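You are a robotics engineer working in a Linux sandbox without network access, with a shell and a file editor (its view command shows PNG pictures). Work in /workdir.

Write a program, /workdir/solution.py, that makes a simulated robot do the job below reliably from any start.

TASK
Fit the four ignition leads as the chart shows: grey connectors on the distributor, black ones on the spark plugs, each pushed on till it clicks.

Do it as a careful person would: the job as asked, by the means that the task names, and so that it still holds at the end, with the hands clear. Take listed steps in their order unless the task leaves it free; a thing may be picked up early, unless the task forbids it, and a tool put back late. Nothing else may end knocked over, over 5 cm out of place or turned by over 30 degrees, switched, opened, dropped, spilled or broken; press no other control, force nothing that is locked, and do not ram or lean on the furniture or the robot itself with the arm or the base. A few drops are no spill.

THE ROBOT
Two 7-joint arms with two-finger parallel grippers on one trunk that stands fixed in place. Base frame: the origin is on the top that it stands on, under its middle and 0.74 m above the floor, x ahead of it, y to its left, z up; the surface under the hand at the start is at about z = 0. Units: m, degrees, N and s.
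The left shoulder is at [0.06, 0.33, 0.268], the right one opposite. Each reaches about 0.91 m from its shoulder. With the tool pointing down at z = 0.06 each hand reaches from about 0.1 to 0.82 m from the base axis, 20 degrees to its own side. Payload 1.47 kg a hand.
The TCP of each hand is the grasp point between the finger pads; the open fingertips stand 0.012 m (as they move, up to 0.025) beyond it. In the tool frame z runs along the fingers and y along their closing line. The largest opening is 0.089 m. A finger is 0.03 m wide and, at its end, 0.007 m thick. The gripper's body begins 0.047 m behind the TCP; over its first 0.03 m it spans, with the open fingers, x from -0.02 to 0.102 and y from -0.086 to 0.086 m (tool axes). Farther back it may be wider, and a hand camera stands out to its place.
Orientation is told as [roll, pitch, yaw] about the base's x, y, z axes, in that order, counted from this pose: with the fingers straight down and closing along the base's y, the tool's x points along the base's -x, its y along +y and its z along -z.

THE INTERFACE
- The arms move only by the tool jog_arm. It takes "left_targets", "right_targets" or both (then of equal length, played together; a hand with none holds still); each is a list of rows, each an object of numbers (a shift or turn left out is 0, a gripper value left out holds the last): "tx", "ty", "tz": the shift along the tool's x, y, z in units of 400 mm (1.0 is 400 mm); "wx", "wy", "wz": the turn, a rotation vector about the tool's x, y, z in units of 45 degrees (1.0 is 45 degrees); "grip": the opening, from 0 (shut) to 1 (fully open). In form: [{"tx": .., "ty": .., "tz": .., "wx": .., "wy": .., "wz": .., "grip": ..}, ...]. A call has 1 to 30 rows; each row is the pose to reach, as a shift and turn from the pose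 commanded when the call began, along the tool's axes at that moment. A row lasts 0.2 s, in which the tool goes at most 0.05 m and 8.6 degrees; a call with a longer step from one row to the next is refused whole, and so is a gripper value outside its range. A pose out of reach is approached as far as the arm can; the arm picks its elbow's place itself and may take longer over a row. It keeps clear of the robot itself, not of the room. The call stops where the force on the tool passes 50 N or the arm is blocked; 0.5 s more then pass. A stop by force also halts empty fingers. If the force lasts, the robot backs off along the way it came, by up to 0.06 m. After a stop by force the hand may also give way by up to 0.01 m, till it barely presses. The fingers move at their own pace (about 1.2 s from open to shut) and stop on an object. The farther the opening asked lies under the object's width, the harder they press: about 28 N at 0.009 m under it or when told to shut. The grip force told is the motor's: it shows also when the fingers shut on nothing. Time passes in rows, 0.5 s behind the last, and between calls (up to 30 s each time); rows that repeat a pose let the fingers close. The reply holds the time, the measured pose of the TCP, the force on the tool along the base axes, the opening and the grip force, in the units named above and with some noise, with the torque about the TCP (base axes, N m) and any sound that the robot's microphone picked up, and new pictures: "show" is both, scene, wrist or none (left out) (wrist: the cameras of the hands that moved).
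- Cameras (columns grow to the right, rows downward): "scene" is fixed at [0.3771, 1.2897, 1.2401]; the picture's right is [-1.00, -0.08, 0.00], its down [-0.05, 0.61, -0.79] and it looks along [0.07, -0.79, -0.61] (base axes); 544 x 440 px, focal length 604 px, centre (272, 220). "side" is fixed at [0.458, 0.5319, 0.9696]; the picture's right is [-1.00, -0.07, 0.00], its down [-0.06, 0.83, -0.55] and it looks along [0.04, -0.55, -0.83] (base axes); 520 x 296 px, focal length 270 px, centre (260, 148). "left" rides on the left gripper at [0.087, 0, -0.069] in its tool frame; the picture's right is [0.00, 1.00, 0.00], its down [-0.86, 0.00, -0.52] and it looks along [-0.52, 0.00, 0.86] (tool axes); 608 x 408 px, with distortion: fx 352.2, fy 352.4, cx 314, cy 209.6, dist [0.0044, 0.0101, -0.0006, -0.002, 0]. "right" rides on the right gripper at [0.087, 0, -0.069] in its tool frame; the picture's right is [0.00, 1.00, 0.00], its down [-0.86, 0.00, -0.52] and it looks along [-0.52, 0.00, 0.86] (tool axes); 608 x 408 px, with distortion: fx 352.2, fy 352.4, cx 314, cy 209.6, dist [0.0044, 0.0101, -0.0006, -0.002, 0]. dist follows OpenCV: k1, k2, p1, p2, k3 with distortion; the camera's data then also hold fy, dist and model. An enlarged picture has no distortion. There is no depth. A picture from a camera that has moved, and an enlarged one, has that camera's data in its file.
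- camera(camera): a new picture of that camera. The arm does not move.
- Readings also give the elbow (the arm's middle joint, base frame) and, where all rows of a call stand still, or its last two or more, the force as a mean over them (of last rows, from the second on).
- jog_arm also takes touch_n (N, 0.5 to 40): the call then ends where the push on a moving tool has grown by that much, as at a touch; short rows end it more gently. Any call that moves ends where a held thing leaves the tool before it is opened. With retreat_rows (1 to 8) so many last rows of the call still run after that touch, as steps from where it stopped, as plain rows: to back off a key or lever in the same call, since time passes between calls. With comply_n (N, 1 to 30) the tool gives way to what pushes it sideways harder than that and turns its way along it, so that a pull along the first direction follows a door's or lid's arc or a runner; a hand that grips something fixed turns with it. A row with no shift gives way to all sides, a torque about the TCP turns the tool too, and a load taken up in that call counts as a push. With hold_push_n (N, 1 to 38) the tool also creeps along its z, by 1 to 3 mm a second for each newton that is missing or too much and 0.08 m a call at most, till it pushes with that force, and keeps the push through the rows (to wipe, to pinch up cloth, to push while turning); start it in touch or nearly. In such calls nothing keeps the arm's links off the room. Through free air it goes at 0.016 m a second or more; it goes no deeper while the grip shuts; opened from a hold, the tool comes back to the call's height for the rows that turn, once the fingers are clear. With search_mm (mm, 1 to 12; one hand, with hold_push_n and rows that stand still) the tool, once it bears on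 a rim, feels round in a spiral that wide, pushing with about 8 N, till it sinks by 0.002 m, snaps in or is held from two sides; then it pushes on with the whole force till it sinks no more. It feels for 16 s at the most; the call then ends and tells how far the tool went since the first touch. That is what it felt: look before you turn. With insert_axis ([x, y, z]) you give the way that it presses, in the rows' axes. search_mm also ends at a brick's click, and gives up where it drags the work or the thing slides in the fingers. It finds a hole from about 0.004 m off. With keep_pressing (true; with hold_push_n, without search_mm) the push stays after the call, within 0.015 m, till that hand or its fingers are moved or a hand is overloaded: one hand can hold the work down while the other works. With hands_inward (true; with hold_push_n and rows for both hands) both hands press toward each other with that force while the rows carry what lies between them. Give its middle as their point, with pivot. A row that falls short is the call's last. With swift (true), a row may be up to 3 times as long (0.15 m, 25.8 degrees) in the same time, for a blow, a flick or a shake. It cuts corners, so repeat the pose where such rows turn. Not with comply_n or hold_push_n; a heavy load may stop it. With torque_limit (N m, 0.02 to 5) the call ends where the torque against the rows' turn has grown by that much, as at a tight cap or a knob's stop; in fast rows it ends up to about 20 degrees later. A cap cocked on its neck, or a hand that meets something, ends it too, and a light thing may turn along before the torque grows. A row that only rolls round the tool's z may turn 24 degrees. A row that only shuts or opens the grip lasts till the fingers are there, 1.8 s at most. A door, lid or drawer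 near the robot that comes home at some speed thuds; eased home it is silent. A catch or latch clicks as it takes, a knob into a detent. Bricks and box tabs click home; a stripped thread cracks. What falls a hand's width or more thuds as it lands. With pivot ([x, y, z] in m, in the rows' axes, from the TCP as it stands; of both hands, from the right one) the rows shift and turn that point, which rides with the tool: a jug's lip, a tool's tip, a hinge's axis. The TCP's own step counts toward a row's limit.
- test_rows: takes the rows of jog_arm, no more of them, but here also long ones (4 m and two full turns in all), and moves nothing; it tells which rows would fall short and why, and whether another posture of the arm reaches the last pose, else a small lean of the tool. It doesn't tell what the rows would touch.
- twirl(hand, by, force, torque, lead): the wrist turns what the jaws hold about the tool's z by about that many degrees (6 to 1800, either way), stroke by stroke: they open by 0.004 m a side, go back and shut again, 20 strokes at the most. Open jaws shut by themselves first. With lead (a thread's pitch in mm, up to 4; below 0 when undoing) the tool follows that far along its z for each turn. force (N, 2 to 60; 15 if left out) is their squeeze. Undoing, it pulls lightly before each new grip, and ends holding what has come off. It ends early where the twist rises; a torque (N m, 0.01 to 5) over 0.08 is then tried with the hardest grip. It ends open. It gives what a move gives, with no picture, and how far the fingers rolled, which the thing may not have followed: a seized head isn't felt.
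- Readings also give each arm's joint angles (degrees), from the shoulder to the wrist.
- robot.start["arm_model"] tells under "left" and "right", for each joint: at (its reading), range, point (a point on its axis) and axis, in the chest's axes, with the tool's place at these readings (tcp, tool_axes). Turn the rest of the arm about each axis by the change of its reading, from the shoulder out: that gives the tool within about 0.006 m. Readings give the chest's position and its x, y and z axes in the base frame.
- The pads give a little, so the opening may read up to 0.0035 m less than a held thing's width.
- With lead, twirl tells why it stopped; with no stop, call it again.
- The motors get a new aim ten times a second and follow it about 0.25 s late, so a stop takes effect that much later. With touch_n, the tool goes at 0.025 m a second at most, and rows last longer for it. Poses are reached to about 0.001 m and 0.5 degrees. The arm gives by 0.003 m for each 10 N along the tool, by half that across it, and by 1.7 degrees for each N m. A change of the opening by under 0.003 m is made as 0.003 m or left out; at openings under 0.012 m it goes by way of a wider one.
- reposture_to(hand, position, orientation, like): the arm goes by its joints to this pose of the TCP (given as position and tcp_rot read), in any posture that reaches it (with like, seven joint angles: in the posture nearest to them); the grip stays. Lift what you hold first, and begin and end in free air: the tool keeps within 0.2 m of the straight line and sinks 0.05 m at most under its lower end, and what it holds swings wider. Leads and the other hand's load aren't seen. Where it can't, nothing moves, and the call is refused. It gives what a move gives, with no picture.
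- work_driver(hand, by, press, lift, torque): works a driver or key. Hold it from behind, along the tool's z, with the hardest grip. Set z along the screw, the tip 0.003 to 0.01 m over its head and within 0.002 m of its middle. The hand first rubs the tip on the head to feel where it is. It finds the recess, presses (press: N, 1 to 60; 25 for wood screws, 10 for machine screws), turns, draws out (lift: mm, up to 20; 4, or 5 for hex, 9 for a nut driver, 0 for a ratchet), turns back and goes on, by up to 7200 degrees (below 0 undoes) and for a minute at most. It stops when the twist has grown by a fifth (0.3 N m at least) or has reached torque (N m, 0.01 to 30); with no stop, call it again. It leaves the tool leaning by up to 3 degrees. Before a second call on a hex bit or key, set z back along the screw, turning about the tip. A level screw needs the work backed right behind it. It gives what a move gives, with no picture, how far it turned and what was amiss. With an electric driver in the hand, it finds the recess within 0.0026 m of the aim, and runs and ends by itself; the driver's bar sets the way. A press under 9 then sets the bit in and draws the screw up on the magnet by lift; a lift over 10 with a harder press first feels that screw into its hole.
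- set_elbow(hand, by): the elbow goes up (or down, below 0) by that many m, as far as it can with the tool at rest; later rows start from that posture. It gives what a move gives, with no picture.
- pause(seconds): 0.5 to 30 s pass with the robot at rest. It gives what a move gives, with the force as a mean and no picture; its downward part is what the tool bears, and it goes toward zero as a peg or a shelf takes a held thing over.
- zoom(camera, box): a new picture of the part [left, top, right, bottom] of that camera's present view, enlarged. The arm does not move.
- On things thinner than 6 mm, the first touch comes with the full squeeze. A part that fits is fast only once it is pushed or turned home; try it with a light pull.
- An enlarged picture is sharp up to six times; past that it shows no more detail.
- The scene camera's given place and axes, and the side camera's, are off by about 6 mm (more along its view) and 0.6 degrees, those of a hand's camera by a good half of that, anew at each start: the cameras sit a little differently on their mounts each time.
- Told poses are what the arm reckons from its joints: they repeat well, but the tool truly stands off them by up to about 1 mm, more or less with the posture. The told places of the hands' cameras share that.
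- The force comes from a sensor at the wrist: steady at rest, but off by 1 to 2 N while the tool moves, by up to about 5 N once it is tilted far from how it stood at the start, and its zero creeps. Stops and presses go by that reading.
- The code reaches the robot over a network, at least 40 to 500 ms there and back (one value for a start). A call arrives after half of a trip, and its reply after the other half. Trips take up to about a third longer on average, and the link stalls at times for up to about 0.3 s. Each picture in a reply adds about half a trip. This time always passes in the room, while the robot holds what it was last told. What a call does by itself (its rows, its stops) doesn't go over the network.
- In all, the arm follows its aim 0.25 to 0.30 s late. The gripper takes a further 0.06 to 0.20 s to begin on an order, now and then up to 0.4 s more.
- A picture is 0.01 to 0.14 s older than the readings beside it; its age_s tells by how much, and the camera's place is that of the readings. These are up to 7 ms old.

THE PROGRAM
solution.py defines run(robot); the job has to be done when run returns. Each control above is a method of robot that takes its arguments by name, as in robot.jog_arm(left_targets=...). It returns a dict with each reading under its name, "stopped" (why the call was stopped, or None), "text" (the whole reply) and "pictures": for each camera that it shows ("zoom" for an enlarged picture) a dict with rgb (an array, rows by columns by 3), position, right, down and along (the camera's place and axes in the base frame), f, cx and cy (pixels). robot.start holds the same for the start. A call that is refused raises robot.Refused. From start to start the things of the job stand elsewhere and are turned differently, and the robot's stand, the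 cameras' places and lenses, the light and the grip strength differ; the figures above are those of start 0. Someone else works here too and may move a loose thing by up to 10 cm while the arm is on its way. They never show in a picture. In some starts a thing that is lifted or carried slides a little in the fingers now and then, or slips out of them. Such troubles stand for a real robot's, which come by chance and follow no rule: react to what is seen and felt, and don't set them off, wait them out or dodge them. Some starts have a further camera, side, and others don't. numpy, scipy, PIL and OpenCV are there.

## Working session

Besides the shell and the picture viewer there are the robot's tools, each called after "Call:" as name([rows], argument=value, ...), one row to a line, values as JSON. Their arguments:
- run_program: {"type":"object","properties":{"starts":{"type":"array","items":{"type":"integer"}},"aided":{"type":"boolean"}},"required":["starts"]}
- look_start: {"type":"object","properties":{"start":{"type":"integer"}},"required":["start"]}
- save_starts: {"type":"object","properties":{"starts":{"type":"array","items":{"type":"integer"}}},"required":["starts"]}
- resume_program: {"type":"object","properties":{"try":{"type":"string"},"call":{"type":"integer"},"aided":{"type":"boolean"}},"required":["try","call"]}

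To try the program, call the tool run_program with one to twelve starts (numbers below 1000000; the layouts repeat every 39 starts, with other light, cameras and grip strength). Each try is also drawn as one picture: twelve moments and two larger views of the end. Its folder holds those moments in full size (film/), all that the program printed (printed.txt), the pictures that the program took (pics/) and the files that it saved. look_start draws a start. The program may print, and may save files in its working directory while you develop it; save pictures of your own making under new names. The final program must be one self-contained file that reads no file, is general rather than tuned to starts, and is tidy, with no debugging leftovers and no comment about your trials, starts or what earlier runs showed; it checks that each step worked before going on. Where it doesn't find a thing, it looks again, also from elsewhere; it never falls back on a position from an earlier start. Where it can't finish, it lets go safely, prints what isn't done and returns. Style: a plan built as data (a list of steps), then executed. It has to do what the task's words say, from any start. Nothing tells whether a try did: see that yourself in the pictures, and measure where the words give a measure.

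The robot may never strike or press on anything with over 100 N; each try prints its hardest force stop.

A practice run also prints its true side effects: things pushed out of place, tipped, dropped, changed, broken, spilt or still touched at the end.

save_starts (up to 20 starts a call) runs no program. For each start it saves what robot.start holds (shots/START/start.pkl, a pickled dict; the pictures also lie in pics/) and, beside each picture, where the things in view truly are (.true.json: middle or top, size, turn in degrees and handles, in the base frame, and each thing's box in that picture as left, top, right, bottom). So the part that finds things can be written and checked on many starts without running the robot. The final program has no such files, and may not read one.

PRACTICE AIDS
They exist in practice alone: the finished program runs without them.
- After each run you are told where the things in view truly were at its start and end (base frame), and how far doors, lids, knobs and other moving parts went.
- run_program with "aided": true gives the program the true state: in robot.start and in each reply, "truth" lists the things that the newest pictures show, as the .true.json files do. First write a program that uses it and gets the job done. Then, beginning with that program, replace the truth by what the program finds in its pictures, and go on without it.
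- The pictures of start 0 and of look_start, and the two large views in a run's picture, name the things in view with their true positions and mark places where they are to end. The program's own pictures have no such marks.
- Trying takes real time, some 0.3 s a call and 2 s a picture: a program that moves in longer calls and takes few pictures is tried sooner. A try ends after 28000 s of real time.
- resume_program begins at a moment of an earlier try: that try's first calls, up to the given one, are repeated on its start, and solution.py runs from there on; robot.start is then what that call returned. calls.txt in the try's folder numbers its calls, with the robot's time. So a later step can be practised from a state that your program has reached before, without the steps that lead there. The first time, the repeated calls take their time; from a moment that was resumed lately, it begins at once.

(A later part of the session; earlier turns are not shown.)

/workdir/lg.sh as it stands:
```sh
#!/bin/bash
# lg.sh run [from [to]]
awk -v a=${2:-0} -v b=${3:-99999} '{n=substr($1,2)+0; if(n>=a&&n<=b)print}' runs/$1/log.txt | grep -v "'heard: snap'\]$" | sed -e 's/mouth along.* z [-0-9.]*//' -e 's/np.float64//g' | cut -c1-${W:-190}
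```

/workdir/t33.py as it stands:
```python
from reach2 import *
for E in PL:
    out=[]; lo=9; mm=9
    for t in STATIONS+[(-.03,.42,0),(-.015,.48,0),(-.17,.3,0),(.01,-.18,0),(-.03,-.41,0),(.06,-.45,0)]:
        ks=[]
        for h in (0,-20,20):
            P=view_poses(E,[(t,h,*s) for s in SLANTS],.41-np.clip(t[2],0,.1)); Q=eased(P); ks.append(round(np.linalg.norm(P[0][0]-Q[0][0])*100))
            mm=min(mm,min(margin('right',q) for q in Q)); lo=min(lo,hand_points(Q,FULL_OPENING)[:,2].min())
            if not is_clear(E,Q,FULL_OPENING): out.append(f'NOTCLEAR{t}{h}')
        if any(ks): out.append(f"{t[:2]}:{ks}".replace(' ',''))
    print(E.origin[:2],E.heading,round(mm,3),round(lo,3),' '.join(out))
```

```bash
cd /workdir && cat parts/20_picture.py parts/30_engine.py
```

```text
# ---------------------------------------------------------------- pictures

class Picture:
    """A picture freed of distortion, with its camera's place and axes (right, down, along)."""

    def __init__(self, data, mount=np.zeros(6), bench=None):
        self.focal = np.array([data["f"], data.get("fy", data["f"])])
        self.centre = np.array([data["cx"], data["cy"]]) - 0.5
        self.rgb = data["rgb"]
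        if "dist" in data:
            lens = np.array([[self.focal[0], 0, data["cx"]], [0, self.focal[1], data["cy"]], [0, 0, 1]])
            self.rgb = cv2.undistort(self.rgb, lens, np.array(data["dist"], float))
        self.told = np.array(data["position"]), np.column_stack([data["right"], data["down"], data["along"]])
        self.remount(mount)
        self.light = np.log(cv2.GaussianBlur(self.rgb.astype(np.float32), (0, 0), 0.8) + 4)
        tones = self.light @ np.array([[1 / 3, 1, -1], [1 / 3, -1, 0], [1 / 3, 0, 1]], np.float32)
        self.bench = bench_tones(tones) if bench is None else bench
        self.tones = np.moveaxis(tones - self.bench, -1, 0).copy()

    def remount(self, mount):
        """Corrects the told camera by a shift (m) and a turn (rad) in its own axes."""
        place, axes = self.told
        self.place = place + axes @ mount[:3]
        self.axes = axes @ Rotation.from_rotvec(mount[3:]).as_matrix()

    def depth(self, points):
        return (points - self.place) @ self.axes[:, 2]

    def project(self, points):
        local = (points - self.place) @ self.axes
        return local[..., :2] / np.maximum(local[..., 2:], 1e-3) * self.focal + self.centre

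    def rays(self, pixels):
        flat = (pixels - self.centre) / self.focal
        return unit(np.concatenate([flat, np.ones_like(flat[..., :1])], -1) @ self.axes.T)

    def on_level(self, pixels, height):
        rays = self.rays(pixels)
        return self.place + rays * (height - self.place[2]) / np.minimum(rays[..., 2:], -1e-3)

    def shows(self, pixels, margin=2):
        return np.all((pixels > margin) & (pixels < np.array(self.rgb.shape[1::-1]) - 1 - margin), axis=-1)


def sample(image, pixels):
    """The image's values at these pixel places; zero outside it."""
    flat = pixels.reshape(-1, 2).astype(np.float32)
    grid = np.resize(flat, (len(flat) // 1024 + 1, 1024, 2))
    values = cv2.remap(image, grid, None, cv2.INTER_LINEAR)
    return values.reshape(-1, *image.shape[2:])[:len(flat)].reshape(pixels.shape[:-1] + image.shape[2:])


def ramp(values, low, high):
    return np.clip((values - low) / (high - low), 0, 1)


def bench_tones(tones):
    """The bench's brightness, red less green and blue less red: it is the picture's large dull-blue area."""
    tones = tones[tones[..., 0] > 3.6]
    counts, warm, blue = np.histogram2d(tones[:, 1], tones[:, 2], (20, 28), ((-0.4, 0), (0.04, 0.6)))
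    row, column = np.unravel_index(np.argmax(cv2.GaussianBlur(counts, (0, 0), 1)), counts.shape)
    near = tones[np.hypot(tones[:, 1] - warm[row] - 0.01, tones[:, 2] - blue[column] - 0.01) < 0.08]
    return np.median(near, 0) if len(near) else np.array([4.7, -0.18, 0.33], np.float32)


# ---------------------------------------------------------------- the engine
# Engine axes: n points out of the side with the plugs, u from plug 1 to plug 4, z up.
# The origin lies on the bench under the middle of the distributor's tower tips.

N, U, Z = np.eye(3)
TOWERS = {1: (0, 0, 0.103), 3: (0, 0.028, 0.075), 4: (0, 0, 0.047), 2: (0, -0.028, 0.075)}
PLUGS = {number: (-0.04, -0.2 + 0.08 * number, 0.15) for number in (1, 2, 3, 4)}


def oblong(first, second):
    """Points round a rectangle with these half sides, and the outward normal at each."""
    steps = np.linspace(-0.8, 0.8, 9)[:, None]
    sides = [(sign * a, b) for a, b in ((first, second), (second, first)) for sign in (1, -1)]
    return np.vstack([a + steps * b for a, b in sides]), np.repeat([unit(a) for a, _ in sides], len(steps), 0)


def ring(inner, outer):
    angles = np.radians(np.arange(0, 360, 15))[:, None]
    spokes = np.cos(angles) * U + np.sin(angles) * Z
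    return np.vstack([spokes * outer, spokes * inner]), np.vstack([spokes, -spokes])


WHITE, BRASS = np.ones(3, np.float32) / 3, np.array([1.5, -1.5, 0], np.float32)
# Flat marks to measure by: middle, the way it faces, outline, and the colour by which it stands out.
MARKS = ([((-0.096, u - 0.025, 0.1537), N, oblong(0.0082 * U, 0.0093 * Z), WHITE) for _, u, _ in PLUGS.values()]
         + [((-0.114, u, 0.172), Z, oblong(0.011 * U, 0.011 * N), WHITE) for _, u, _ in PLUGS.values()]
         + [((-0.0957, u, 0.0845), N, ring(0.009, 0.014), BRASS) for u in (-0.12, 0.12)])


class Frame:
    """The engine's place on the bench."""

    def __init__(self, x, y, z, heading):
        self.origin, self.heading, self.axes = np.array([x, y, z]), heading, turn(UP, heading)
        self.n, self.u = self.axes[:, 0], self.axes[:, 1]

    def __call__(self, *place):
        return self.origin + np.squeeze(place) @ self.axes.T

    def local(self, points):
        return (points - self.origin) @ self.axes


def patch(n, u, z, facing):
    """A grid of points on a flat piece of the engine, each with the way it faces."""
    spans = [np.linspace(*span, int(np.ptp(span) / 0.025) + 2) if np.ndim(span) else [span] for span in (n, u, z)]
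    points = np.stack(np.meshgrid(*spans), -1).reshape(-1, 3)
    return np.hstack([points, np.tile(facing, (len(points), 1))])


SKIN = {
    "green": np.vstack([patch(-0.096, (0.06, 0.155), (0.03, 0.11), N), patch(-0.096, (-0.155, -0.06), (0.03, 0.11), N),
                        patch(-0.21, (-0.155, 0.155), (0.03, 0.11), -N),
                        patch((-0.2, -0.1), -0.165, (0.03, 0.11), -U), patch((-0.2, -0.1), 0.165, (0.09, 0.11), U)]),
    "red": np.vstack([patch((-0.05, -0.02), (-0.02, 0.02), 0.108, Z), patch(-0.013, (-0.02, 0.02), (0.06, 0.09), N)]),
    "dark": np.vstack([patch((-0.182, -0.174), (-0.14, 0.14), 0.212, Z), patch((-0.14, -0.132), (-0.14, 0.14), 0.212, Z)]),
    "white": np.vstack([patch((-0.16, -0.152), (-0.035, 0.09), 0.215, Z)]
                       + [patch((-0.066, -0.052), u, 0.152, Z) for _, u, _ in PLUGS.values()]),
    "bench": np.vstack([patch((-0.25, -0.24), (-0.2, 0.2), 0, Z), patch((-0.05, -0.04), (0.08, 0.2), 0, Z),
                        patch((-0.05, -0.04), (-0.2, -0.08), 0, Z), patch((-0.24, -0.05), -0.215, 0, Z),
                        patch((-0.24, -0.05), 0.225, 0, Z)]),
}


def skin_maps(picture):
    """How much each pixel looks like each part of the engine, less how much it looks like the bench."""
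    bright, warm, blue = picture.tones
    bench = ramp(-np.hypot(warm, blue), -0.2, -0.1)
    plain = ramp(-np.hypot(warm - 0.17, blue + 0.33), -0.3, -0.18)
    maps = {"green": ramp(-warm, 0.1, 0.25) * ramp(-blue - warm, 0.1, 0.25), "red": ramp(warm, 0.6, 0.85),
            "dark": plain * ramp(-bright, 0.3, 0.6), "white": plain * ramp(bright, 0.0, 0.3)}
    return {**{part: values - bench for part, values in maps.items()}, "bench": 0.5 * bench - maps["green"]}


def skin_score(picture, maps, guesses):
    """How well the picture shows the engine's colours, for each guess (x, y, heading)."""
    axes = Rotation.from_rotvec(guesses[:, 2:] * UP, degrees=True).as_matrix().transpose(0, 2, 1)
    total = 0
    for part, skin in SKIN.items():
        points = (guesses * [1, 1, 0])[:, None] + skin[:, :3] @ axes
        facing = np.sum(skin[:, 3:] @ axes * unit(picture.place - points), -1) > 0.15
        total += (sample(maps[part], picture.project(points)) * facing).sum(1) / np.maximum(facing.sum(1), 0.3 * len(skin))
    return total


def sight_engine(pictures):
    """The engine's rough place by its colours, and the score of that match."""
    views = [(picture, skin_maps(picture)) for picture in pictures]

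    def best_of(guesses, count):
        scores = sum(skin_score(picture, maps, guesses) for picture, maps in views) / len(views)
        order = np.argsort(-scores)[:count]
        return guesses[order], scores[order[0]]

    def lattice(*spans):
        return np.stack(np.meshgrid(*spans), -1).reshape(-1, 3)

    guesses, score = best_of(lattice(np.arange(0.15, 0.8, 0.03), np.arange(-0.5, 0.4, 0.03), np.arange(-180, 180, 15)), 30)
    for size in (1, 0.5, 0.25, 0.12):
        steps = lattice(*[np.linspace(-1, 1, 5)] * 3) * [0.02, 0.02, 8] * size
        guesses, score = best_of((guesses[:, None] + steps).reshape(-1, 3), 8)
    return Frame(*guesses[0, :2], 0, guesses[0, 2]), score


def find_marks(picture, engine, reach):
    """The marks that the picture shows within `reach` pixels of where they should be: (middle, pixel)."""
    found = []
    for middle, facing, (outline, normals), colour in MARKS:
        centre, rim = engine(middle), engine(middle + outline)
        if unit(picture.place - centre) @ engine.axes @ facing < 0.3 or not picture.shows(picture.project(rim), 6).all():
            continue
        tangents = unit(picture.project(rim + 0.001 * np.cross(normals, facing) @ engine.axes.T) - picture.project(rim))
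        across, edge, image = 1.2 * tangents[:, ::-1] * [1, -1], picture.project(rim), picture.light @ colour
        across *= np.sign(np.sum(across * (picture.project(rim + 0.001 * normals @ engine.axes.T) - edge), -1))[:, None]
        offset = np.zeros(2)
        for span in (np.arange(-reach, reach + 1), np.linspace(-1, 1, 11)):
            shifts = offset + np.stack(np.meshgrid(span, span), -1).reshape(-1, 1, 2)
            contrast = sample(image, edge - across + shifts) - sample(image, edge + across + shifts)
            best = np.argmax(np.mean(np.sign(contrast) * np.sqrt(np.abs(contrast)), 1))
            offset = shifts[best, 0]
        if np.mean(contrast[best] > 0.5 * max(np.median(contrast[best]), 0.12)) > 0.85:
            found.append((np.array(middle), picture.project(centre) + offset))
    return found


def adjust(pictures, rough, doubt):
    """The engine's place as one hand reckons it, that hand's true camera mount, and how many marks agree on them."""
    start = np.r_[rough.origin, rough.heading, np.zeros(6)]
    spread = np.array([doubt, doubt, 0.0007, 100 * doubt, 0.002, 0.002, 0.005, 0.004, 0.004, 0.004])

    def placed(values):
        for picture in pictures:
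            picture.remount(values[4:])
        return Frame(*values[:4])

    def misses(values):
        engine = placed(values)
        return np.array([picture.project(engine(middle)) - pixel for picture, middle, pixel in seen]).reshape(-1, 2)

    values = start
    for reach in (24, 8, 4):
        seen = [(picture, *mark) for picture in pictures for mark in find_marks(picture, placed(values), reach)]
        values = least_squares(lambda trial: np.r_[misses(trial).ravel() / 0.5, (trial - start) / spread], values,
                               x_scale=spread, loss="soft_l1").x
    return placed(values), values[4:], np.sum(np.linalg.norm(misses(values), axis=1) < 1.5)


# Boxes that the hand has to stay out of: (n, u, z) of two opposite corners.
SOLIDS = np.array([((-0.225, -0.195, 0), (-0.077, 0.195, 0.014)), ((-0.215, -0.17, 0), (-0.092, 0.17, 0.173)),
                   ((-0.2, -0.16, 0), (-0.125, 0.16, 0.228)), ((-0.19, 0.17, 0), (-0.07, 0.213, 0.09)),
                   ((-0.096, -0.042, 0.033), (0, 0.042, 0.117))]
                  + [((-0.096, u - 0.012, 0.138), (-0.04, u + 0.012, 0.162)) for _, u, _ in PLUGS.values()])


def hand_shape(opening):
    """Points all over the hand, in the tool's axes."""
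    half = opening / 2
    fingers = [(x, side * (half + y), z) for x in (-0.015, 0.015) for side in (-1, 1)
               for y, z in ((0.007, 0.025), (0.009, 0.01), (0.016, -0.005), (0.025, -0.02), (0.034, -0.037), (0.034, -0.055))]
    boxes = (((-0.038, 0.038), (-0.058, 0.058), (-0.15, -0.065)), ((-0.065, -0.038), (-0.03, 0.03), (-0.15, -0.1)),
             ((0.07, 0.104), (-0.022, 0.022), (-0.095, -0.055)), ((-0.045, 0.045), (-0.045, 0.045), (-0.3, -0.15)))
    return np.vstack([fingers] + [patch(*box, Z)[:, :3] for box in boxes])


def in_engine(engine, points, margin):
    local = engine.local(points)[..., None, :]
    return np.all((local > SOLIDS[:, 0] - margin) & (local < SOLIDS[:, 1] + margin), axis=-1).any()


def hand_points(poses, opening):
    return np.vstack([place + hand_shape(opening) @ axes.T for place, axes in poses])


def off_left_arm(poses):
    """Whether the hand, even if it opens wide, stays off the left arm's column in all these poses."""
    return np.linalg.norm((hand_points(poses, FULL_OPENING) - LEFT_BASE)[:, :2], axis=1).min() > 0.085


def is_clear(engine, poses, opening):
    """Whether the hand stays above the bench, out of the engine and off the left arm in all these poses."""
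    points = hand_points(poses, opening)
    return not in_engine(engine, points, 0.004) and engine.local(points)[:, 2].min() > -0.002 and off_left_arm(poses)


def bench_round(engine, pictures):
    """The bench's tones, taken from the bare bench in front of the engine."""
    points = engine(patch((-0.05, 0.06), (-0.15, 0.15), 0, Z)[:, :3])
    tones = [sample(np.dstack(picture.tones), picture.project(points))[picture.shows(picture.project(points), 20)] + picture.bench
             for picture in pictures]
    return np.median(np.vstack(tones), 0)
```

```bash
cd /workdir && cat parts/40_connector.py; ls runs | tail -50
```

```text
# ---------------------------------------------------------------- the connectors

# `brightness` bounds that of a pixel against the bench; `shade` that of the whole body against its red cable.
Kind = namedtuple("Kind", "name radius half shoulder brightness shade")
Connector = namedtuple("Connector", "kind centre axis score")  # the axis points from the mouth to the cable
GREY = Kind("grey connector", 0.010, 0.020, 0.008, (-0.85, -0.5, 0.55, 0.9), (-0.75, -0.5))
BLACK = Kind("black connector", 0.009, 0.030, 0.018, (-9.0, -8.0, -0.15, 0.1), (-0.4, -0.7))
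CABLE = Kind("cable", 0.0035, None, None, None, None)
LEVEL, IN_SPACE = (0.002 * np.eye(3)[:2], 0.08 * UP[None]), (0.003 * np.eye(3), 0.12 * np.eye(3))  # shifts and swings
ALL_WAYS = np.array([pitched(137.5 * index, np.degrees(np.arcsin(z))) for index, z in enumerate(np.linspace(-0.997, 0.997, 300))])


def redness(picture):
    return ramp(picture.tones[1], 0.55, 0.95)


def likeness(picture, kind):
    """How much each pixel looks like this kind of connector."""
    bright, warm, blue = picture.tones
    return (ramp(-np.hypot(warm - 0.2, blue + 0.38), -0.3, -0.16)
            * ramp(bright, *kind.brightness[:2]) * (1 - ramp(bright, *kind.brightness[2:])))


def clutter(picture):
    """How unlike the bare bench each pixel is."""
    bright, warm, blue = picture.tones
    return np.maximum(ramp(np.hypot(warm, blue), 0.24, 0.34), ramp(-bright, 0.8, 1.0))


def placer(picture, centres, axes):
    """A function that gives the pixels of model points for each guess of a round thing's centre and axis.

    Model points are given along the axis, sideways in the picture, towards the camera, and towards
    that side of the mouth's rim which stands out against the background.
    """
    sight = unit(picture.place - centres)
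    sideways = unit(np.cross(axes, sight))
    facing = np.cross(sideways, axes)
    bases = np.stack([axes, sideways, facing, facing * np.sign(np.sum(axes * sight, -1, keepdims=True))], 1)
    return lambda points: picture.project(centres[:, None] + points @ bases)


class Matcher:
    """Scores guesses of a connector's centre and axis against pictures."""

    def __init__(self, kind, pictures):
        self.kind = kind
        self.views = [(picture, likeness(picture, kind), redness(picture)) for picture in pictures]
        half, radius = kind.half, kind.radius

        def girth(s):
            return np.interp(s, [kind.shoulder, half], [radius, 0.004])

        self.body = np.array([(s, 0.5 * side * girth(s), 0.8 * girth(s), 0)
                              for s in np.linspace(0.004 - half, half - 0.004, 7) for side in (-1, 0, 1)])
        self.cable = np.array([(half + s, 0.0015 * side, 0, 0) for s in (0.002, 0.004, 0.008, 0.012) for side in (-1, 1)])
        self.beside = np.array([(half + s, 0.007 * side, 0, 0) for side in (-1, 1) for s in (0.001, 0.005)])
        # Each outline point comes with the way that leads out of the connector there.
        outline = [((-half, radius * np.cos(a), 0, radius * np.sin(a)), (-1, np.cos(a), 0, np.sin(a)))
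                   for a in np.radians(np.linspace(45, 135, 7))]
        outline += [((half, CABLE.radius * np.cos(a), CABLE.radius * np.sin(a), 0), (1, -0.5 * np.cos(a), -1, 0))
                    for a in np.radians([60, 80, 100, 120])]
        outline += [((s, side * girth(s), 0, 0), (0.4 * (s > kind.shoulder), side, 0, 0))
                    for s in np.linspace(0.002 - half, half - 0.003, 9) for side in (-1, 1)]
        outline += [((half + s, side * CABLE.radius, 0, 0), (0, side, 0, 0)) for s in (0.003, 0.007) for side in (-1, 1)]
        self.outline, self.outward = np.array(outline).transpose(1, 0, 2)

    def rough(self, centres, axes):
        """Whether the body has its colour and the red cable comes out of its end."""
        total = 1
        for picture, like, red in self.views:
            place = placer(picture, centres, axes)
            total = total * sample(like, place(self.body[1::3])).mean(1) * sample(red, place(self.cable[::3])).mean(1)
        return total

    def fine(self, centres, axes):
        """The same, and whether the shade is right, the cable thin and the outline clear; near 1 for a good match."""
        total = 1
        for picture, like, red in self.views:
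            place = placer(picture, centres, axes)
            edge = place(self.outline)
            across = 1.3 * unit(place(self.outline + 0.001 * self.outward) - edge + 1e-9)
            step = np.linalg.norm(sample(picture.light, edge - across) - sample(picture.light, edge + across), axis=-1)
            step = np.where(picture.shows(edge, 4), step, 0.15)
            body, cable = place(self.body), place(self.cable)
            shade = sample(picture.light, body).mean((1, 2)) - np.median(sample(picture.light, cable)[..., 0], 1)
            terms = np.array([sample(like, body).mean(1), sample(red, cable).mean(1), ramp(shade, *self.kind.shade),
                              1 - 0.6 * sample(red, place(self.beside)).mean(1)])
            total = total * 1.4 * np.mean(step / (step + 0.25), 1) * np.prod(0.15 + 0.85 * terms, 0)
        return total ** (1 / len(self.views))

    def refine(self, centre, axis, shifts, swings):
        """Climbs to the best match nearby, shifting and swinging only along the given vectors."""
        chance = np.random.default_rng(0)
        for size in 0.78 ** np.arange(14):
            centres = centre + size * chance.normal(size=(200, len(shifts))) @ shifts
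            axes = unit(axis + np.cross(size * chance.normal(size=(200, len(swings))) @ swings, axis))
            best = np.argsort(-self.fine(centres, axes))[:8]
            centre, axis = centres[best].mean(0), unit(axes[best].mean(0))
        return Connector(self.kind, centre, axis, float(self.fine(centre[None], axis[None])[0]))

    def settle(self, centre, axis):
        """The best match nearby; one that lies flat on the bench is preferred."""
        free = self.refine(centre, axis, *IN_SPACE)
        if free.centre[2] > self.kind.radius + 0.008:
            return free
        flat = self.refine(np.r_[free.centre[:2], self.kind.radius], level(heading_of(free.axis)), *LEVEL)
        return free if free.score > flat.score + 0.04 else flat

    def search(self, exits):
        """Tries all axes at each place where the cable may come out; gives the best matches."""
        centres = (exits[:, None] - ALL_WAYS * (self.kind.half + 0.001)).reshape(-1, 3)
        axes = np.tile(ALL_WAYS, (len(exits), 1))
        likely = np.argsort(-self.rough(centres, axes))[:12000]
        centres, axes, found = centres[likely], axes[likely], []
        scores = self.fine(centres, axes)
        while len(found) < 6 and scores.max() > 0.25:
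            best = np.argmax(scores)
            found.append(self.settle(centres[best], axes[best]))
            scores[np.linalg.norm(centres - centres[best], axis=1) < 0.015] = 0
        return found


def cable_ends(picture, kind):
    """Marks the red pixels next to the colour of this kind of connector."""
    near = cv2.dilate(cv2.blur(likeness(picture, kind), (3, 3)), np.ones((9, 9)))
    return np.float32(redness(picture) * near > 0.4)


def likely_exits(pictures, kind, near, reach):
    """The places within `reach` of another where all the pictures show the cable leaving this kind of connector."""
    first, *others = pictures
    rays = first.rays(2.0 * np.argwhere(cable_ends(first, kind)[::2, ::2])[:, ::-1])
    depths = np.linalg.norm(near - first.place) + np.arange(-reach, reach, 0.004)
    exits = (first.place + rays[:, None] * depths[:, None]).reshape(-1, 3)
    exits = exits[(np.linalg.norm(exits - near, axis=1) < reach) & (exits[:, 2] > -0.005)]
    for picture in others:
        exits = exits[sample(cable_ends(picture, kind), picture.project(exits)) > 0.5]
    return exits


def in_line(picture, place, connector):
    """Whether the picture shows this place in front of the connector or behind it."""
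    spine = connector.centre + np.linspace(-1, 1, 9)[:, None] * connector.kind.half * connector.axis
    return np.linalg.norm(np.cross(spine - place, unit(place - picture.place)), axis=1).min() < 0.01


def find_connectors(pictures, near, reach, known, least_score):
    """The connectors within `reach` of a place, other than the known ones, that two of the pictures or more show."""
    found = []
    for views in [pictures, *combinations(pictures, 2)]:
        matches = []
        for kind in (GREY, BLACK):
            exits = likely_exits(views, kind, near, reach)
            for other in [*found, *known]:
                exits = exits[np.linalg.norm(exits - other.centre - other.kind.half * other.axis, axis=1) > 0.016]
            if len(exits):
                matches += Matcher(kind, views).search(exits[::len(exits) // 1500 + 1])
        for match in sorted((match for match in matches if match.score > least_score), key=lambda match: -match.score):
            rivals = found + [other for other in known if match.score < 0.85]
            own_views = sum(not any(in_line(picture, match.centre, other) for other in rivals) for picture in views)
            bare = any(picture.shows(pixel, 8) and sample(clutter(picture), pixel) < 0.3
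                       for picture in pictures for pixel in [picture.project(match.centre)])
            if own_views >= 2 and not bare and all(np.linalg.norm(match.centre - other.centre) > 0.014 for other in known):
                found.append(match)
    return found


def find_seated(picture, seat, travel):
    """How far out a connector stands from its seat. Its cable may have swung it; it is given as if straight."""
    swings = np.radians(np.arange(-8, 9, 2))
    out, yaw, pitch = (values.reshape(-1, 1) for values in np.meshgrid(np.arange(-0.003, travel, 0.0005), swings, swings[2:-2]))
    axes = unit(seat.axis + yaw * np.cross(UP, seat.axis) + pitch * UP)
    centres = seat.centre + out * seat.axis
    scores = Matcher(seat.kind, [picture]).fine(centres + seat.kind.half * (axes - seat.axis), axes)
    scores -= 0.4 * np.hypot(yaw, 2 * pitch).ravel()
    return seat._replace(centre=centres[np.argmax(scores)], score=scores.max())


def find_held(picture, expected, closing):
    """Where a connector sits between the fingers now, or None; it can only have slid or swung in their plane."""
    kind, tones = expected.kind, np.dstack(picture.tones)
    sight = unit(expected.centre - picture.place)
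    across = np.cross(sight, closing)

    def steps(ends, axes, radius):
        arc = np.array([(0, radius * np.cos(a), radius * np.sin(a), 0) for a in np.radians(np.linspace(50, 130, 9))])
        pixels = placer(picture, ends, axes)(arc)
        return sample(tones, pixels - (0, 2)) - sample(tones, pixels + (0, 2)), picture.shows(pixels, 6)

    # The place where the red cable begins is plain to see; the mouth's rim then tells a slide from a swing.
    shifts = np.arange(-0.02, 0.02, 0.0001)
    exits = expected.centre + kind.half * expected.axis + shifts[:, None] * across
    reddening = steps(exits, np.tile(expected.axis, (len(exits), 1)), CABLE.radius)[0][..., 1].mean(1)
    if reddening.max() < 0.25:
        return None
    shift, ray = shifts[np.argmax(reddening)], unit(exits[np.argmax(reddening)] - picture.place)
    axes = Rotation.from_rotvec(np.arange(-60, 60, 0.25)[:, None] * closing, degrees=True).apply(expected.axis)
    distances = (expected.centre + kind.half * axes - picture.place) @ sight / (ray @ sight)
    centres = picture.place + distances[:, None] * ray - kind.half * axes
    change, shown = steps(centres - kind.half * axes, axes, kind.radius)
    scores = np.where(shown, np.tanh(np.linalg.norm(change / (0.5, 0.3, 0.3), axis=-1)), 0.5).mean(1)
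    scores -= 0.5 * (((centres - expected.centre) @ across - shift) / (abs(shift) + 0.001)) ** 2
    return Connector(kind, centres[np.argmax(scores)], axes[np.argmax(scores)], scores.max())


def trace_cable(pictures, connector, length):
    """Points, 5 mm apart, along the cable that leaves a connector, as far as the pictures show it."""
    ridges = [cv2.GaussianBlur(redness(picture), (0, 0), 1.5) for picture in pictures]
    chance = np.random.default_rng(0)
    paths = connector.centre + connector.kind.half * connector.axis + np.array([[[-0.005], [0]]]) * connector.axis
    totals, misses = np.zeros(1), 0
    while paths.shape[1] * 0.005 < length and misses < 3:
        parents = np.arange(4000) % len(paths)
        ahead = unit(paths[parents, -1] - paths[parents, -2])
        ways = unit(ahead + chance.normal(0, 0.15, ahead.shape))
        points = paths[parents, -1] + 0.005 * ways
        fits = np.array([sample(ridge, picture.project(points)) for picture, ridge in zip(pictures, ridges)])
        totals = totals[parents] + fits.mean(0) - 3 * np.sum((ways - ahead) ** 2, 1) - 300 * np.maximum(0, 0.003 - points[:, 2])
        best = np.argsort(-totals)[:100]
        paths, totals = np.concatenate([paths[parents[best]], points[best, None]], 1), totals[best]
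        misses = misses + 1 if fits[:, best[0]].min() < 0.3 else 0
    return paths[0, 1:paths.shape[1] - misses]


def room_beside(views, spot, axes):
    """The free gap on the tighter side of a thing for fingers that come along these tool axes.

    `views` holds pictures with maps of what is in the way: space is free where any of them looks through it.
    """
    gaps = np.arange(0.003, 0.02, 0.001)
    x, side, z, gap = np.meshgrid(np.linspace(-0.015, 0.017, 9), (-1, 1), np.arange(-0.05, 0.01, 0.003), gaps)
    points = spot.centre + np.stack([x, side * (spot.kind.radius + gap), z], -1) @ axes.T
    taken = points[..., 2] > 0.003
    for picture, obstacles in views:
        pixels = picture.project(points[taken])
        taken[taken] = (sample(obstacles, pixels) > 0.5) | ~picture.shows(pixels, 8)
    return gap[taken].min(initial=gaps[-1])
026_start104
026_start39
026_start71
026_start88
027_start104
028_start104
029_start109
029_start111
029_start114
029_start116
029_start127
029_start80
029_start82
029_start84
030_start114
031_start114
031_start116
031_start121
031_start127
032_start157
032_start159
032_start161
032_start163
032_start164
032_start165
032_start167
032_start168
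032_start169
032_start170
033_start168
034_start168
034_start171
034_start172
034_start173
034_start174
034_start175
034_start176
034_start177
034_start178
034_start179
035_start180
035_start181
035_start183
035_start184
035_start185
035_start186
035_start188
035_start190
035_start191
035_start193
```

```bash
cd /workdir && grep -n "blocked\|outside" runs/03[2-5]_*/log.txt | cut -c1-200; cat reach2.py; python t33.py; W=220 ./lg.sh 035_start188 | head -120
```

```text
runs/032_start168/log.txt:245:[648 1166s]     jog_arm stopped in row 2 (left hand): the arm was blocked (upper arm on the other arm); the commanded pose is now the measured one []
runs/032_start168/log.txt:246:[650 1168s]     jog_arm stopped in row 2 (right hand): the arm was blocked (hand on the other arm); the commanded pose is now the measured one []
runs/032_start168/log.txt:247:[652 1170s]     jog_arm stopped in row 1 (left hand): the arm was blocked (upper arm on the other arm); the commanded pose is now the measured one ["right hand out of rea
runs/032_start168/log.txt:250:[655 1183s]     reposture_to stopped (left hand): the arm was blocked (arm near the other arm); the commanded pose is now the measured one []
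runs/035_start188/log.txt:79:[424 817s]     jog_arm stopped in row 5 (right hand): the arm was blocked (upper arm on something outside); the commanded pose is now the measured one []
runs/035_start188/log.txt:84:[439 849s]     jog_arm stopped in row 3 (right hand): the arm was blocked (upper arm on something outside); the commanded pose is now the measured one ["right hand out of 
from reach import *
SH={'left':np.array([.06,.33,.268]),'right':np.array([.06,-.33,.268])}
A=ARMS['right']; print(np.linalg.norm(A.point[3]-A.point[1]),np.linalg.norm(A.point[5]-A.point[3]))
def margin(hand,pose):
    z=pose[1][:,2]; F=pose[0]-.2467*z; d=SH[hand]-F; e=unit(d-z*(d@z)); return .6445-np.linalg.norm(F+.076*e-SH[hand])
def row(name,hand,f): print(f"{name:34s}",' '.join(f"{margin(hand,f(E))*1000:5.0f}" for E in PL))
if __name__=='__main__':
    row('old front r2','right',lambda E:carry('grey',E(.04,.05,.27),E.n,10))
    row('old tower 2 top','right',lambda E:carry('grey',E(.045,-.028,.25),E.n,12))
    row('old plug 3 top','left',lambda E:carry('black',E(.04,.04,.23),E.n,0))
    row('front r2','right',lambda E:carry('grey',E(.03,.05,.23),pitched(E.heading,15),5))
    for k,ro in((4,0),(3,0),(2,12),(1,0)):
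        _,u,z=TOWERS[k]
        row(f'tower {k} top','right',lambda E:carry('grey',E(.04,u,.2),pitched(E.heading,10),ro))
        row(f'tower {k}','right',lambda E:carry('grey',E(.04,u,z),E.n,ro))
    for k,ros in((4,(0,-10)),(3,(0,-10,-20)),(2,(-15,-25,-30)),(1,(-30,-35,-40))):
        _,u,z=PLUGS[k]
        for ro in ros:
            row(f'plug {k} {ro} top','left',lambda E:carry('black',E(.012,u,.19),pitched(E.heading,5),ro))
            row(f'plug {k} {ro}','left',lambda E:carry('black',E(.002,u,z),E.n,ro))
    for h in SURVEYS:
        for t,he,el,ro in SURVEYS[h]: row(f'survey {h} {he}',h,lambda E:look_pose(E(t),.26,E.heading+he,el,ro)); print('    z',look_pose(PL[0](t),.26,45+he,el,ro)[0][2])
    for (n,u),el,ro in OVERVIEWS: row(f'over {n} {u}','right',lambda E:look_pose(E(n,u,0),.42,E.heading,el,ro)); print('    ',PL[0].local(look_pose(PL[0](n,u,0),.42,45,el,ro)[0]))
    row('home r','right',lambda E:(E(-.05,-.25,.33),tool_axes(E.n)))
    row('home r','right',lambda E:(E(-.1,-.2,.36),tool_axes(E.n)))
0.2976726725784548 0.35120274771134696
[ 0.47  -0.096] 45 -0.104 0.259 (-0.1,-0.35):[2,6,5] (-0.06,-0.55):[13,13,13] (-0.02,0.45):[9,12,9] (-0.03,0.42):[6,9,6] (-0.015,0.48):[12,15,12] (0.01,-0.18):[1,2,0] (-0.03,-0.41):[13,13,13] (0.06,-0.45):[13,13,13]
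[ 0.505 -0.061] 45 -0.122 0.259 (-0.1,-0.35):[7,10,8] (0.02,0):[0,1,0] (-0.06,-0.55):[13,13,13] (-0.02,0.45):[12,15,10] (-0.03,0.42):[9,12,6] (-0.015,0.48):[15,18,13] (0.01,-0.18):[6,7,3] (-0.03,-0.41):[13,13,13] (0.06,-0.45):[13,13,13]
[ 0.47  -0.025] 45 -0.091 0.259 (-0.13,0.32):[0,2,0] (-0.1,-0.35):[3,5,3] (-0.06,-0.55):[13,13,13] (-0.02,0.45):[16,19,15] (-0.03,0.42):[13,16,12] (-0.015,0.48):[19,22,18] (0.01,-0.18):[3,5,1] (-0.03,-0.41):[13,13,12] (0.06,-0.45):[13,13,13]
[ 0.505 -0.131] 45 -0.147 0.259 (-0.1,-0.35):[7,10,10] (-0.06,-0.55):[13,13,13] (-0.02,0.45):[5,8,4] (-0.03,0.42):[2,5,1] (-0.015,0.48):[8,11,7] (0.01,-0.18):[4,6,1] (-0.03,-0.41):[13,13,13] (0.06,-0.45):[13,13,13]
[ 0.54  -0.096] 45 -0.164 0.259 (-0.1,-0.35):[11,13,12] (0.02,0):[2,2,0] (-0.06,-0.55):[13,13,13] (-0.02,0.45):[7,11,4] (-0.03,0.42):[4,8,1] (-0.015,0.48):[10,14,7] (0.01,-0.18):[8,10,6] (-0.03,-0.41):[13,13,13] (0.06,-0.45):[13,13,13]
[ 0.364 -0.3  ] 0 0.004 0.259 (-0.06,-0.55):[1,1,5] (-0.02,0.45):[0,2,0] (-0.015,0.48):[2,5,3] (0.06,-0.45):[0,1,0]
[ 0.364 -0.2  ] 0 -0.011 0.259 (-0.13,0.32):[6,1,2] (-0.02,0.45):[8,12,10] (-0.03,0.42):[5,9,8] (-0.015,0.48):[11,13,13] (-0.17,0.3):[5,4,1]
[19 31s] survey right [ 0.364 -0.2   -0.   ] 0.06 (array([-0.003, -0.   , -0.002,  0.001, -0.004, -0.006]), array([ 4.688, -0.146,  0.269], dtype=float32))
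[29 46s] survey left [ 0.365 -0.2   -0.001] 0.0 (array([ 0.002,  0.004, -0.004, -0.003,  0.003, -0.004]), array([ 4.528, -0.164,  0.317], dtype=float32))
[41 62s] scan [-0.13  0.32  0.  ] grey 0.90 at [-0.173  0.244  0.01 ] err 0.9mm 1.4deg | grey 0.87 at [-0.252  0.378  0.01 ] err 0.7mm 1.3deg | black 0.95 at [-0.162  0.298  0.009] err 0.6mm 0.2deg | black 0.78 at [-0.23
[49 81s] scan [-0.17  0.24  0.01] grey 0.91 at [-0.173  0.243  0.01 ] err 0.8mm 1.1deg | black 0.96 at [-0.163  0.299  0.009] err 0.6mm 0.5deg
[49 81s] grasp 3 85 3.4
[57 99s] scan [-0.25  0.38  0.01] grey 0.89 at [-0.252  0.379  0.01 ] err 0.6mm 0.7deg | black 0.85 at [-0.245  0.438 -0.001] err 11.1mm 17.3deg
[58 99s] grasp 3 194 (0.24, 'right', 0, 0.034, True, 'grey connector 0.89 at [-0.252  0.379  0.01 ] err 0.6mm 0.7deg ')
[64 115s] confirm grey connector 0.71 at [-0.253  0.379  0.01 ] err 0.9mm 0.8deg 
[66 122s] closed right hold [-2.66   0.    21.844] pitch 20.1 w 0.0177
[70 140s] presented right [57.7, 0.8, -2.2, 83.5, 0.1, 95.8, 65.5]
[81 159s] hanging black connector 1.01 at [0.043 0.292 0.208] err 3.2mm 20.8deg  off [  2.551   1.766 -11.952] axis [ 0.398 -0.112  0.911]
[84 167s] confirm black connector 0.82 at [0.042 0.292 0.208] err 2.9mm 21.2deg 
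[86 171s] closed left hold [-3.285 -0.     9.072] pitch 2.1 w 0.0161
[89 178s] inhand True right hold [-1.88   0.    22.604] pitch 11.6 w 0.0173 grey connector 0.70 at [-0.01  0.12  0.32] err 0.8mm 1.9deg 
[90 178s] inhand True left hold [-2.403 -0.    10.027] pitch 2.1 w 0.0161 black connector 0.73 at [0.031 0.28  0.299] err 3.1mm 1.6deg 
[91 183s]     jog_arm stopped in row 21 (right hand): the held thing left the tool; the commanded pose is now the measured one []
[92 185s] PRINT grey connector on tower 4: the grey connector slipped out of the right hand
[102 203s] presented left [39.0, -38.4, -0.1, 120.0, -8.7, 82.6, 28.9]
[109 215s] hanging grey connector 0.78 at [0.052 0.306 0.249] err 1.6mm 25.4deg  off [12.135 16.088 -0.97 ] axis [ 0.453 -0.008  0.891]
[112 220s] confirm grey connector 0.79 at [0.053 0.306 0.249] err 1.6mm 24.9deg 
[114 223s] closed right hold [-3.346  0.    18.777] pitch 20.2 w 0.0189
[117 230s] inhand True left hold [-2.048 -0.    10.406] pitch 1.8 w 0.0156 black connector 0.74 at [0.03  0.28  0.299] err 3.3mm 1.5deg 
[118 230s] inhand True right hold [-3.944 -0.    18.168] pitch 21.9 w 0.0189 grey connector 0.84 at [-0.011  0.12   0.321] err 0.7mm 3.9deg 
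[121 237s] inhand True right hold [-3.984  0.    18.127] pitch 21.4 w 0.0216 grey connector 0.98 at [0.034 0.    0.047] err 1.8mm 1.6deg 
[132 252s] PUSH right 4 0 True 4.9:4,-0,0 7.6:4,-1,0 9.2:8,1,-4 10.2:11,-1,-2 11.9:12,-0,-0 14.0:12,1,2
[134 255s] let go right
[139 265s] inhand True left hold [-2.227 -0.    10.217] pitch 1.3 w 0.0156 black connector 0.29 at [0.06 0.18 0.22] err 2.7mm 1.6deg 
[143 270s] inhand True left hold [-2.419 -0.    10.014] pitch 1.1 w 0.0177 black connector 0.58 at [0.005 0.119 0.15 ] err 3.2mm 1.1deg 
[162 299s] PUSH left 4 0 True 10.5:5,-1,-0 11.7:8,-2,-0 15.5:6,2,2 .. 19.0:20,-0,-1 19.2:23,0,-0 19.6:25,2,1 20.2:27,1,1 24.8:22,2,2
[164 303s] let go left
[178 326s] scan [-0.13  0.32  0.  ] grey 0.91 at [-0.174  0.243  0.01 ] err 0.5mm 0.6deg | black 0.95 at [-0.162  0.298  0.009] err 0.7mm 0.2deg
[186 344s] scan [-0.17  0.24  0.01] grey 0.92 at [-0.173  0.244  0.01 ] err 0.9mm 0.9deg | black 0.97 at [-0.163  0.299  0.009] err 0.7mm 0.2deg
[186 344s] grasp 3 103 3.4
[186 344s] grasp 7 92 7.0
[194 362s] scan [-0.1  -0.35  0.  ] grey 0.94 at [ 0.001 -0.394  0.01 ] err 0.9mm 0.4deg | grey 0.89 at [-0.119 -0.283  0.01 ] err 0.9mm 0.1deg | black 1.01 at [-0.132 -0.228  0.009] err 1.3mm 0.2deg | black 0.98 at [-0.
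[202 382s] scan [ 0.   -0.39  0.01] grey 0.92 at [ 0.001 -0.395  0.01 ] err 0.6mm 0.3deg | black 0.99 at [-0.017 -0.341  0.009] err 0.7mm 0.0deg
[203 382s] grasp 3 132 (0.24, 'right', 0, 0.034, True, 'grey connector 0.92 at [ 0.001 -0.395  0.01 ] err 0.6mm 0.3deg ')
[209 398s] confirm grey connector 0.68 at [-0.    -0.395  0.01 ] err 0.8mm 1.0deg 
[211 405s] closed right hold [-2.52  -0.    22.413] pitch 20.0 w 0.0177
[219 437s] presented right [76.1, 0.8, -20.7, 83.5, 0.2, 95.8, 65.1]
[230 457s] hanging black connector 1.01 at [0.043 0.29  0.222] err 2.8mm 19.4deg  off [3.208 0.188 2.039] axis [ 0.398 -0.086  0.913]
[233 466s] confirm black connector 0.84 at [0.043 0.291 0.222] err 2.4mm 19.7deg 
[235 469s] closed left hold [-2.941 -0.     9.229] pitch 1.9 w 0.0156
[238 476s] inhand True right hold [-2.302  0.    22.624] pitch 18.0 w 0.0177 grey connector 0.83 at [-0.01  0.12  0.32] err 0.7mm 3.1deg 
[239 476s] inhand True left hold [-1.958  0.    10.288] pitch 2.7 w 0.0156 black connector 0.72 at [0.031 0.28  0.299] err 2.3mm 1.4deg 
[242 483s] inhand True right hold [-2.623  0.    22.314] pitch 17.5 w 0.0205 grey connector 0.97 at [0.034 0.028 0.076] err 1.5mm 2.6deg 
[256 502s] PUSH right 3 0 True 2.9:7,-1,-0 7.5:5,-0,0 7.8:10,-0,-2 .. 8.9:15,0,1 9.6:18,1,-1 10.0:20,-1,1 9.9:23,1,1 13.5:22,-0,2
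[258 506s] let go right
[263 515s] inhand True left hold [-1.889 -0.    10.361] pitch 2.7 w 0.0156 black connector 0.53 at [0.06  0.207 0.22 ] err 2.8mm 2.1deg 
[267 520s] inhand True left hold [-1.85  -0.    10.402] pitch 1.9 w 0.0177 black connector 0.52 at [0.006 0.039 0.149] err 3.0mm 1.1deg 
[288 556s] PUSH left 3 -15 True 10.5:5,-1,0 11.4:7,-2,-1 12.2:10,-1,0 .. 19.3:21,0,-0 19.6:23,-0,1 19.9:26,0,0 20.0:27,-0,1 24.8:23,3,2
[290 559s] let go left
[304 579s] scan [-0.1  -0.35  0.  ] grey 0.90 at [-0.118 -0.283  0.01 ] err 0.9mm 0.2deg | black 1.02 at [-0.131 -0.227  0.009] err 1.0mm 0.4deg
[312 597s] scan [-0.12 -0.28  0.01] grey 0.89 at [-0.118 -0.284  0.01 ] err 0.6mm 0.1deg | black 1.03 at [-0.131 -0.228  0.009] err 0.9mm 0.3deg
[313 597s] grasp 3 41 (0.24, 'right', 0, 0.034, True, 'grey connector 0.89 at [-0.118 -0.284  0.01 ] err 0.6mm 0.1deg ')
[319 614s] confirm grey connector 0.66 at [-0.119 -0.284  0.01 ] err 0.7mm 0.9deg 
[321 621s] closed right hold [-2.395  0.    21.623] pitch 20.0 w 0.0177
[329 650s] presented right [75.8, 0.5, -20.4, 83.9, 0.3, 95.5, 65.2]
[340 669s] hanging black connector 1.02 at [0.044 0.29  0.222] err 2.0mm 19.3deg  off [3.824 0.188 2.147] axis [ 0.39  -0.082  0.917]
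[343 680s] confirm black connector 0.86 at [0.043 0.29  0.222] err 1.8mm 19.6deg 
[345 683s] closed left hold [-2.578 -0.     8.81 ] pitch 1.9 w 0.0156
[348 690s] inhand True right hold [-2.322  0.    21.695] pitch 18.0 w 0.0177 grey connector 0.81 at [-0.01  0.12  0.32] err 0.7mm 3.1deg 
[349 690s] inhand True left hold [-1.718  0.     9.734] pitch 2.4 w 0.0156 black connector 0.73 at [0.031 0.28  0.299] err 3.2mm 2.0deg 
[352 697s] inhand True right hold [-2.589  0.    21.434] pitch 17.8 w 0.0205 grey connector 0.98 at [ 0.034 -0.028  0.075] err 0.7mm 2.2deg 
[363 712s] PUSH right 2 12 True 4.5:5,-1,0 7.5:5,0,1 8.3:8,0,-2 9.5:13,1,-4 10.0:14,-0,0 13.3:13,1,1
[365 715s] let go right
[370 724s] inhand True left hold [-1.623 -0.     9.834] pitch 1.9 w 0.0156 black connector 0.44 at [0.06  0.152 0.22 ] err 2.9mm 1.6deg 
[374 730s] inhand True left hold [-1.733 -0.     9.719] pitch 1.4 w 0.0177 black connector 0.56 at [ 0.005 -0.041  0.149] err 2.3mm 1.0deg 
[395 764s] PUSH left 2 -22 True 10.6:4,-1,-0 11.1:6,-1,1 12.0:9,-1,0 .. 19.3:19,2,1 19.6:21,-1,-0 19.8:23,0,-0 19.9:24,1,1 24.8:22,1,1
[397 768s] let go left
[411 788s] scan [-0.1  -0.35  0.  ] 
[419 800s] scan [0.02 0.   0.  ] 
[424 817s]     jog_arm stopped in row 5 (right hand): the arm was blocked (upper arm on something outside); the commanded pose is now the measured one []
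[427 820s] scan [-0.15  0.    0.12] black 0.66 at [-0.163  0.296  0.009] err 1.7mm 0.5deg
[434 835s] scan [-0.16  0.3   0.01] grey 0.90 at [-0.173  0.244  0.01 ] err 0.8mm 0.8deg | black 0.96 at [-0.163  0.299  0.009] err 0.6mm 0.4deg
[434 835s] grasp 3 83 3.4
[434 835s] grasp 7 75 7.0
[439 849s]     jog_arm stopped in row 3 (right hand): the arm was blocked (upper arm on something outside); the commanded pose is now the measured one ["right hand out of reach, approached as far as the arm can: row 2 (r
[442 851s] scan [-0.3  0.   0. ] 
[442 851s] grasp 7 75 7.0
[450 864s] scan [-0.06 -0.55  0.  ] 
[450 864s] grasp 7 75 7.0
[458 874s] scan [-0.02  0.45  0.  ] grey 0.91 at [-0.173  0.243  0.01 ] err 0.9mm 0.4deg | black 0.97 at [-0.162  0.299  0.009] err 1.4mm 0.6deg
[458 874s] grasp 7 75 7.0
[466 892s] scan [-0.3   0.22  0.  ] grey 0.89 at [-0.173  0.244  0.01 ] err 1.3mm 1.4deg | black 1.00 at [-0.163  0.299  0.009] err 0.6mm 0.1deg
[466 892s] grasp 7 75 7.0
[474 912s] scan [-0.13  0.32  0.  ] grey 0.91 at [-0.173  0.243  0.01 ] err 0.5mm 0.3deg | black 0.96 at [-0.163  0.298  0.009] err 0.5mm 0.1deg
[474 912s] grasp 7 75 7.0
[482 934s] grasp 30 74 (7.0, 'left', 0, 0.032, True, 'black connector 0.96 at [-0.163  0.299  0.009] err 0.6mm 0.4deg ')
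[487 943s] confirm black connector 0.98 at [-0.161  0.298  0.009] err 2.2mm 0.1deg 
[489 950s] closed left hold [-3.062  0.    17.217] pitch 2.0 w 0.0152
[493 967s] presented left [39.5, -38.1, -0.3, 118.6, -9.0, 83.8, 28.9]
[500 978s] hanging grey connector 0.78 at [0.048 0.287 0.255] err 2.5mm 17.9deg  off [ 7.708 -3.348  4.98 ] axis [0.455 0.019 0.891]
[503 983s] confirm grey connector 0.81 at [0.048 0.287 0.255] err 2.5mm 17.3deg 
[505 986s] closed right hold [-3.818  0.    18.5  ] pitch 20.1 w 0.0184
[508 994s] inhand False left hold [-2.562 -0.    17.71 ] pitch -0.0 w 0.0152 black connector 0.66 at [0.03 0.28 0.3 ] err 3.0mm 1.2deg 
[510 999s] let go left
[520 1016s] presented right [48.8, 0.7, 6.6, 84.1, 0.0, 95.3, 65.2]
[531 1035s] hanging black connector 1.01 at [0.042 0.269 0.218] err 2.9mm 28.0deg  off [  2.496 -21.461  -2.197] axis [ 0.406 -0.05   0.913]
[534 1045s] confirm black connector 0.92 at [0.042 0.269 0.217] err 2.8mm 28.6deg 
[536 1049s] closed left hold [-2.668  0.     9.067] pitch 2.0 w 0.0161
[539 1056s] inhand True right hold [-4.322 -0.    17.982] pitch 20.3 w 0.0179 grey connector 0.87 at [-0.01   0.12   0.321] err 2.1mm 8.7deg 
[540 1056s] inhand True left hold [-1.769 -0.    10.032] pitch 1.7 w 0.0161 black connector 0.73 at [0.031 0.28  0.299] err 2.9mm 2.2deg 
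[543 1062s] inhand True right hold [-4.376  0.    17.927] pitch 20.1 w 0.0205 grey connector 0.97 at [0.034 0.    0.103] err 2.2mm 2.4deg 
[556 1079s] PUSH right 1 0 True 4.5:4,-0,-1 6.0:7,-0,-2 8.9:7,-1,-0 9.7:11,-0,-2 10.5:14,1,-2 11.1:17,-1,1 11.1:19,0,0 15.0:16,0,4
[558 1083s] let go right
[563 1091s] inhand True left hold [-1.824 -0.     9.975] pitch 1.5 w 0.0161 black connector 0.31 at [0.06  0.179 0.22 ] err 3.4mm 1.7deg 
[567 1098s] inhand True left hold [-1.627 -0.    10.183] pitch 0.5 w 0.0184 black connector 0.63 at [ 0.005 -0.121  0.149] err 2.8mm 0.4deg 
[588 1134s] PUSH left 1 -25 False 9.9:4,-2,0 10.3:6,-0,0 11.2:8,-1,-0 .. 18.8:17,0,-1 18.9:21,-2,-1 18.9:21,2,1 19.3:24,-2,-1 19.3:24,1,0
[590 1138s] let go left
[597 1149s] sight black connector {1: (1.0, 5.5)}
[603 1160s] closed right hold [-3.632  0.     9.491] pitch 2.0 w 0.0184
[611 1170s] PUSH right 1 0 True 21.4:6,-0,-0 21.5:15,1,-0 22.0:20,-2,-2 22.8:22,-1,0 24.1:24,2,-0 24.2:30,0,-3 27.2:25,0,-0
[613 1174s] let go right
[623 1186s] sight grey connector {1: (0.93, 0.5), 3: (0.92, 0.0), 4: (0.8, 0.0), 2: (0.89, 0.5)}
[630 1194s] sight black connector {1: (1.04, 1.0), 2: (0.9, 2.0), 3: (0.96, 1.5), 4: (1.02, 0.0)}
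[633 1198s] PRINT All four leads are fitted.
```

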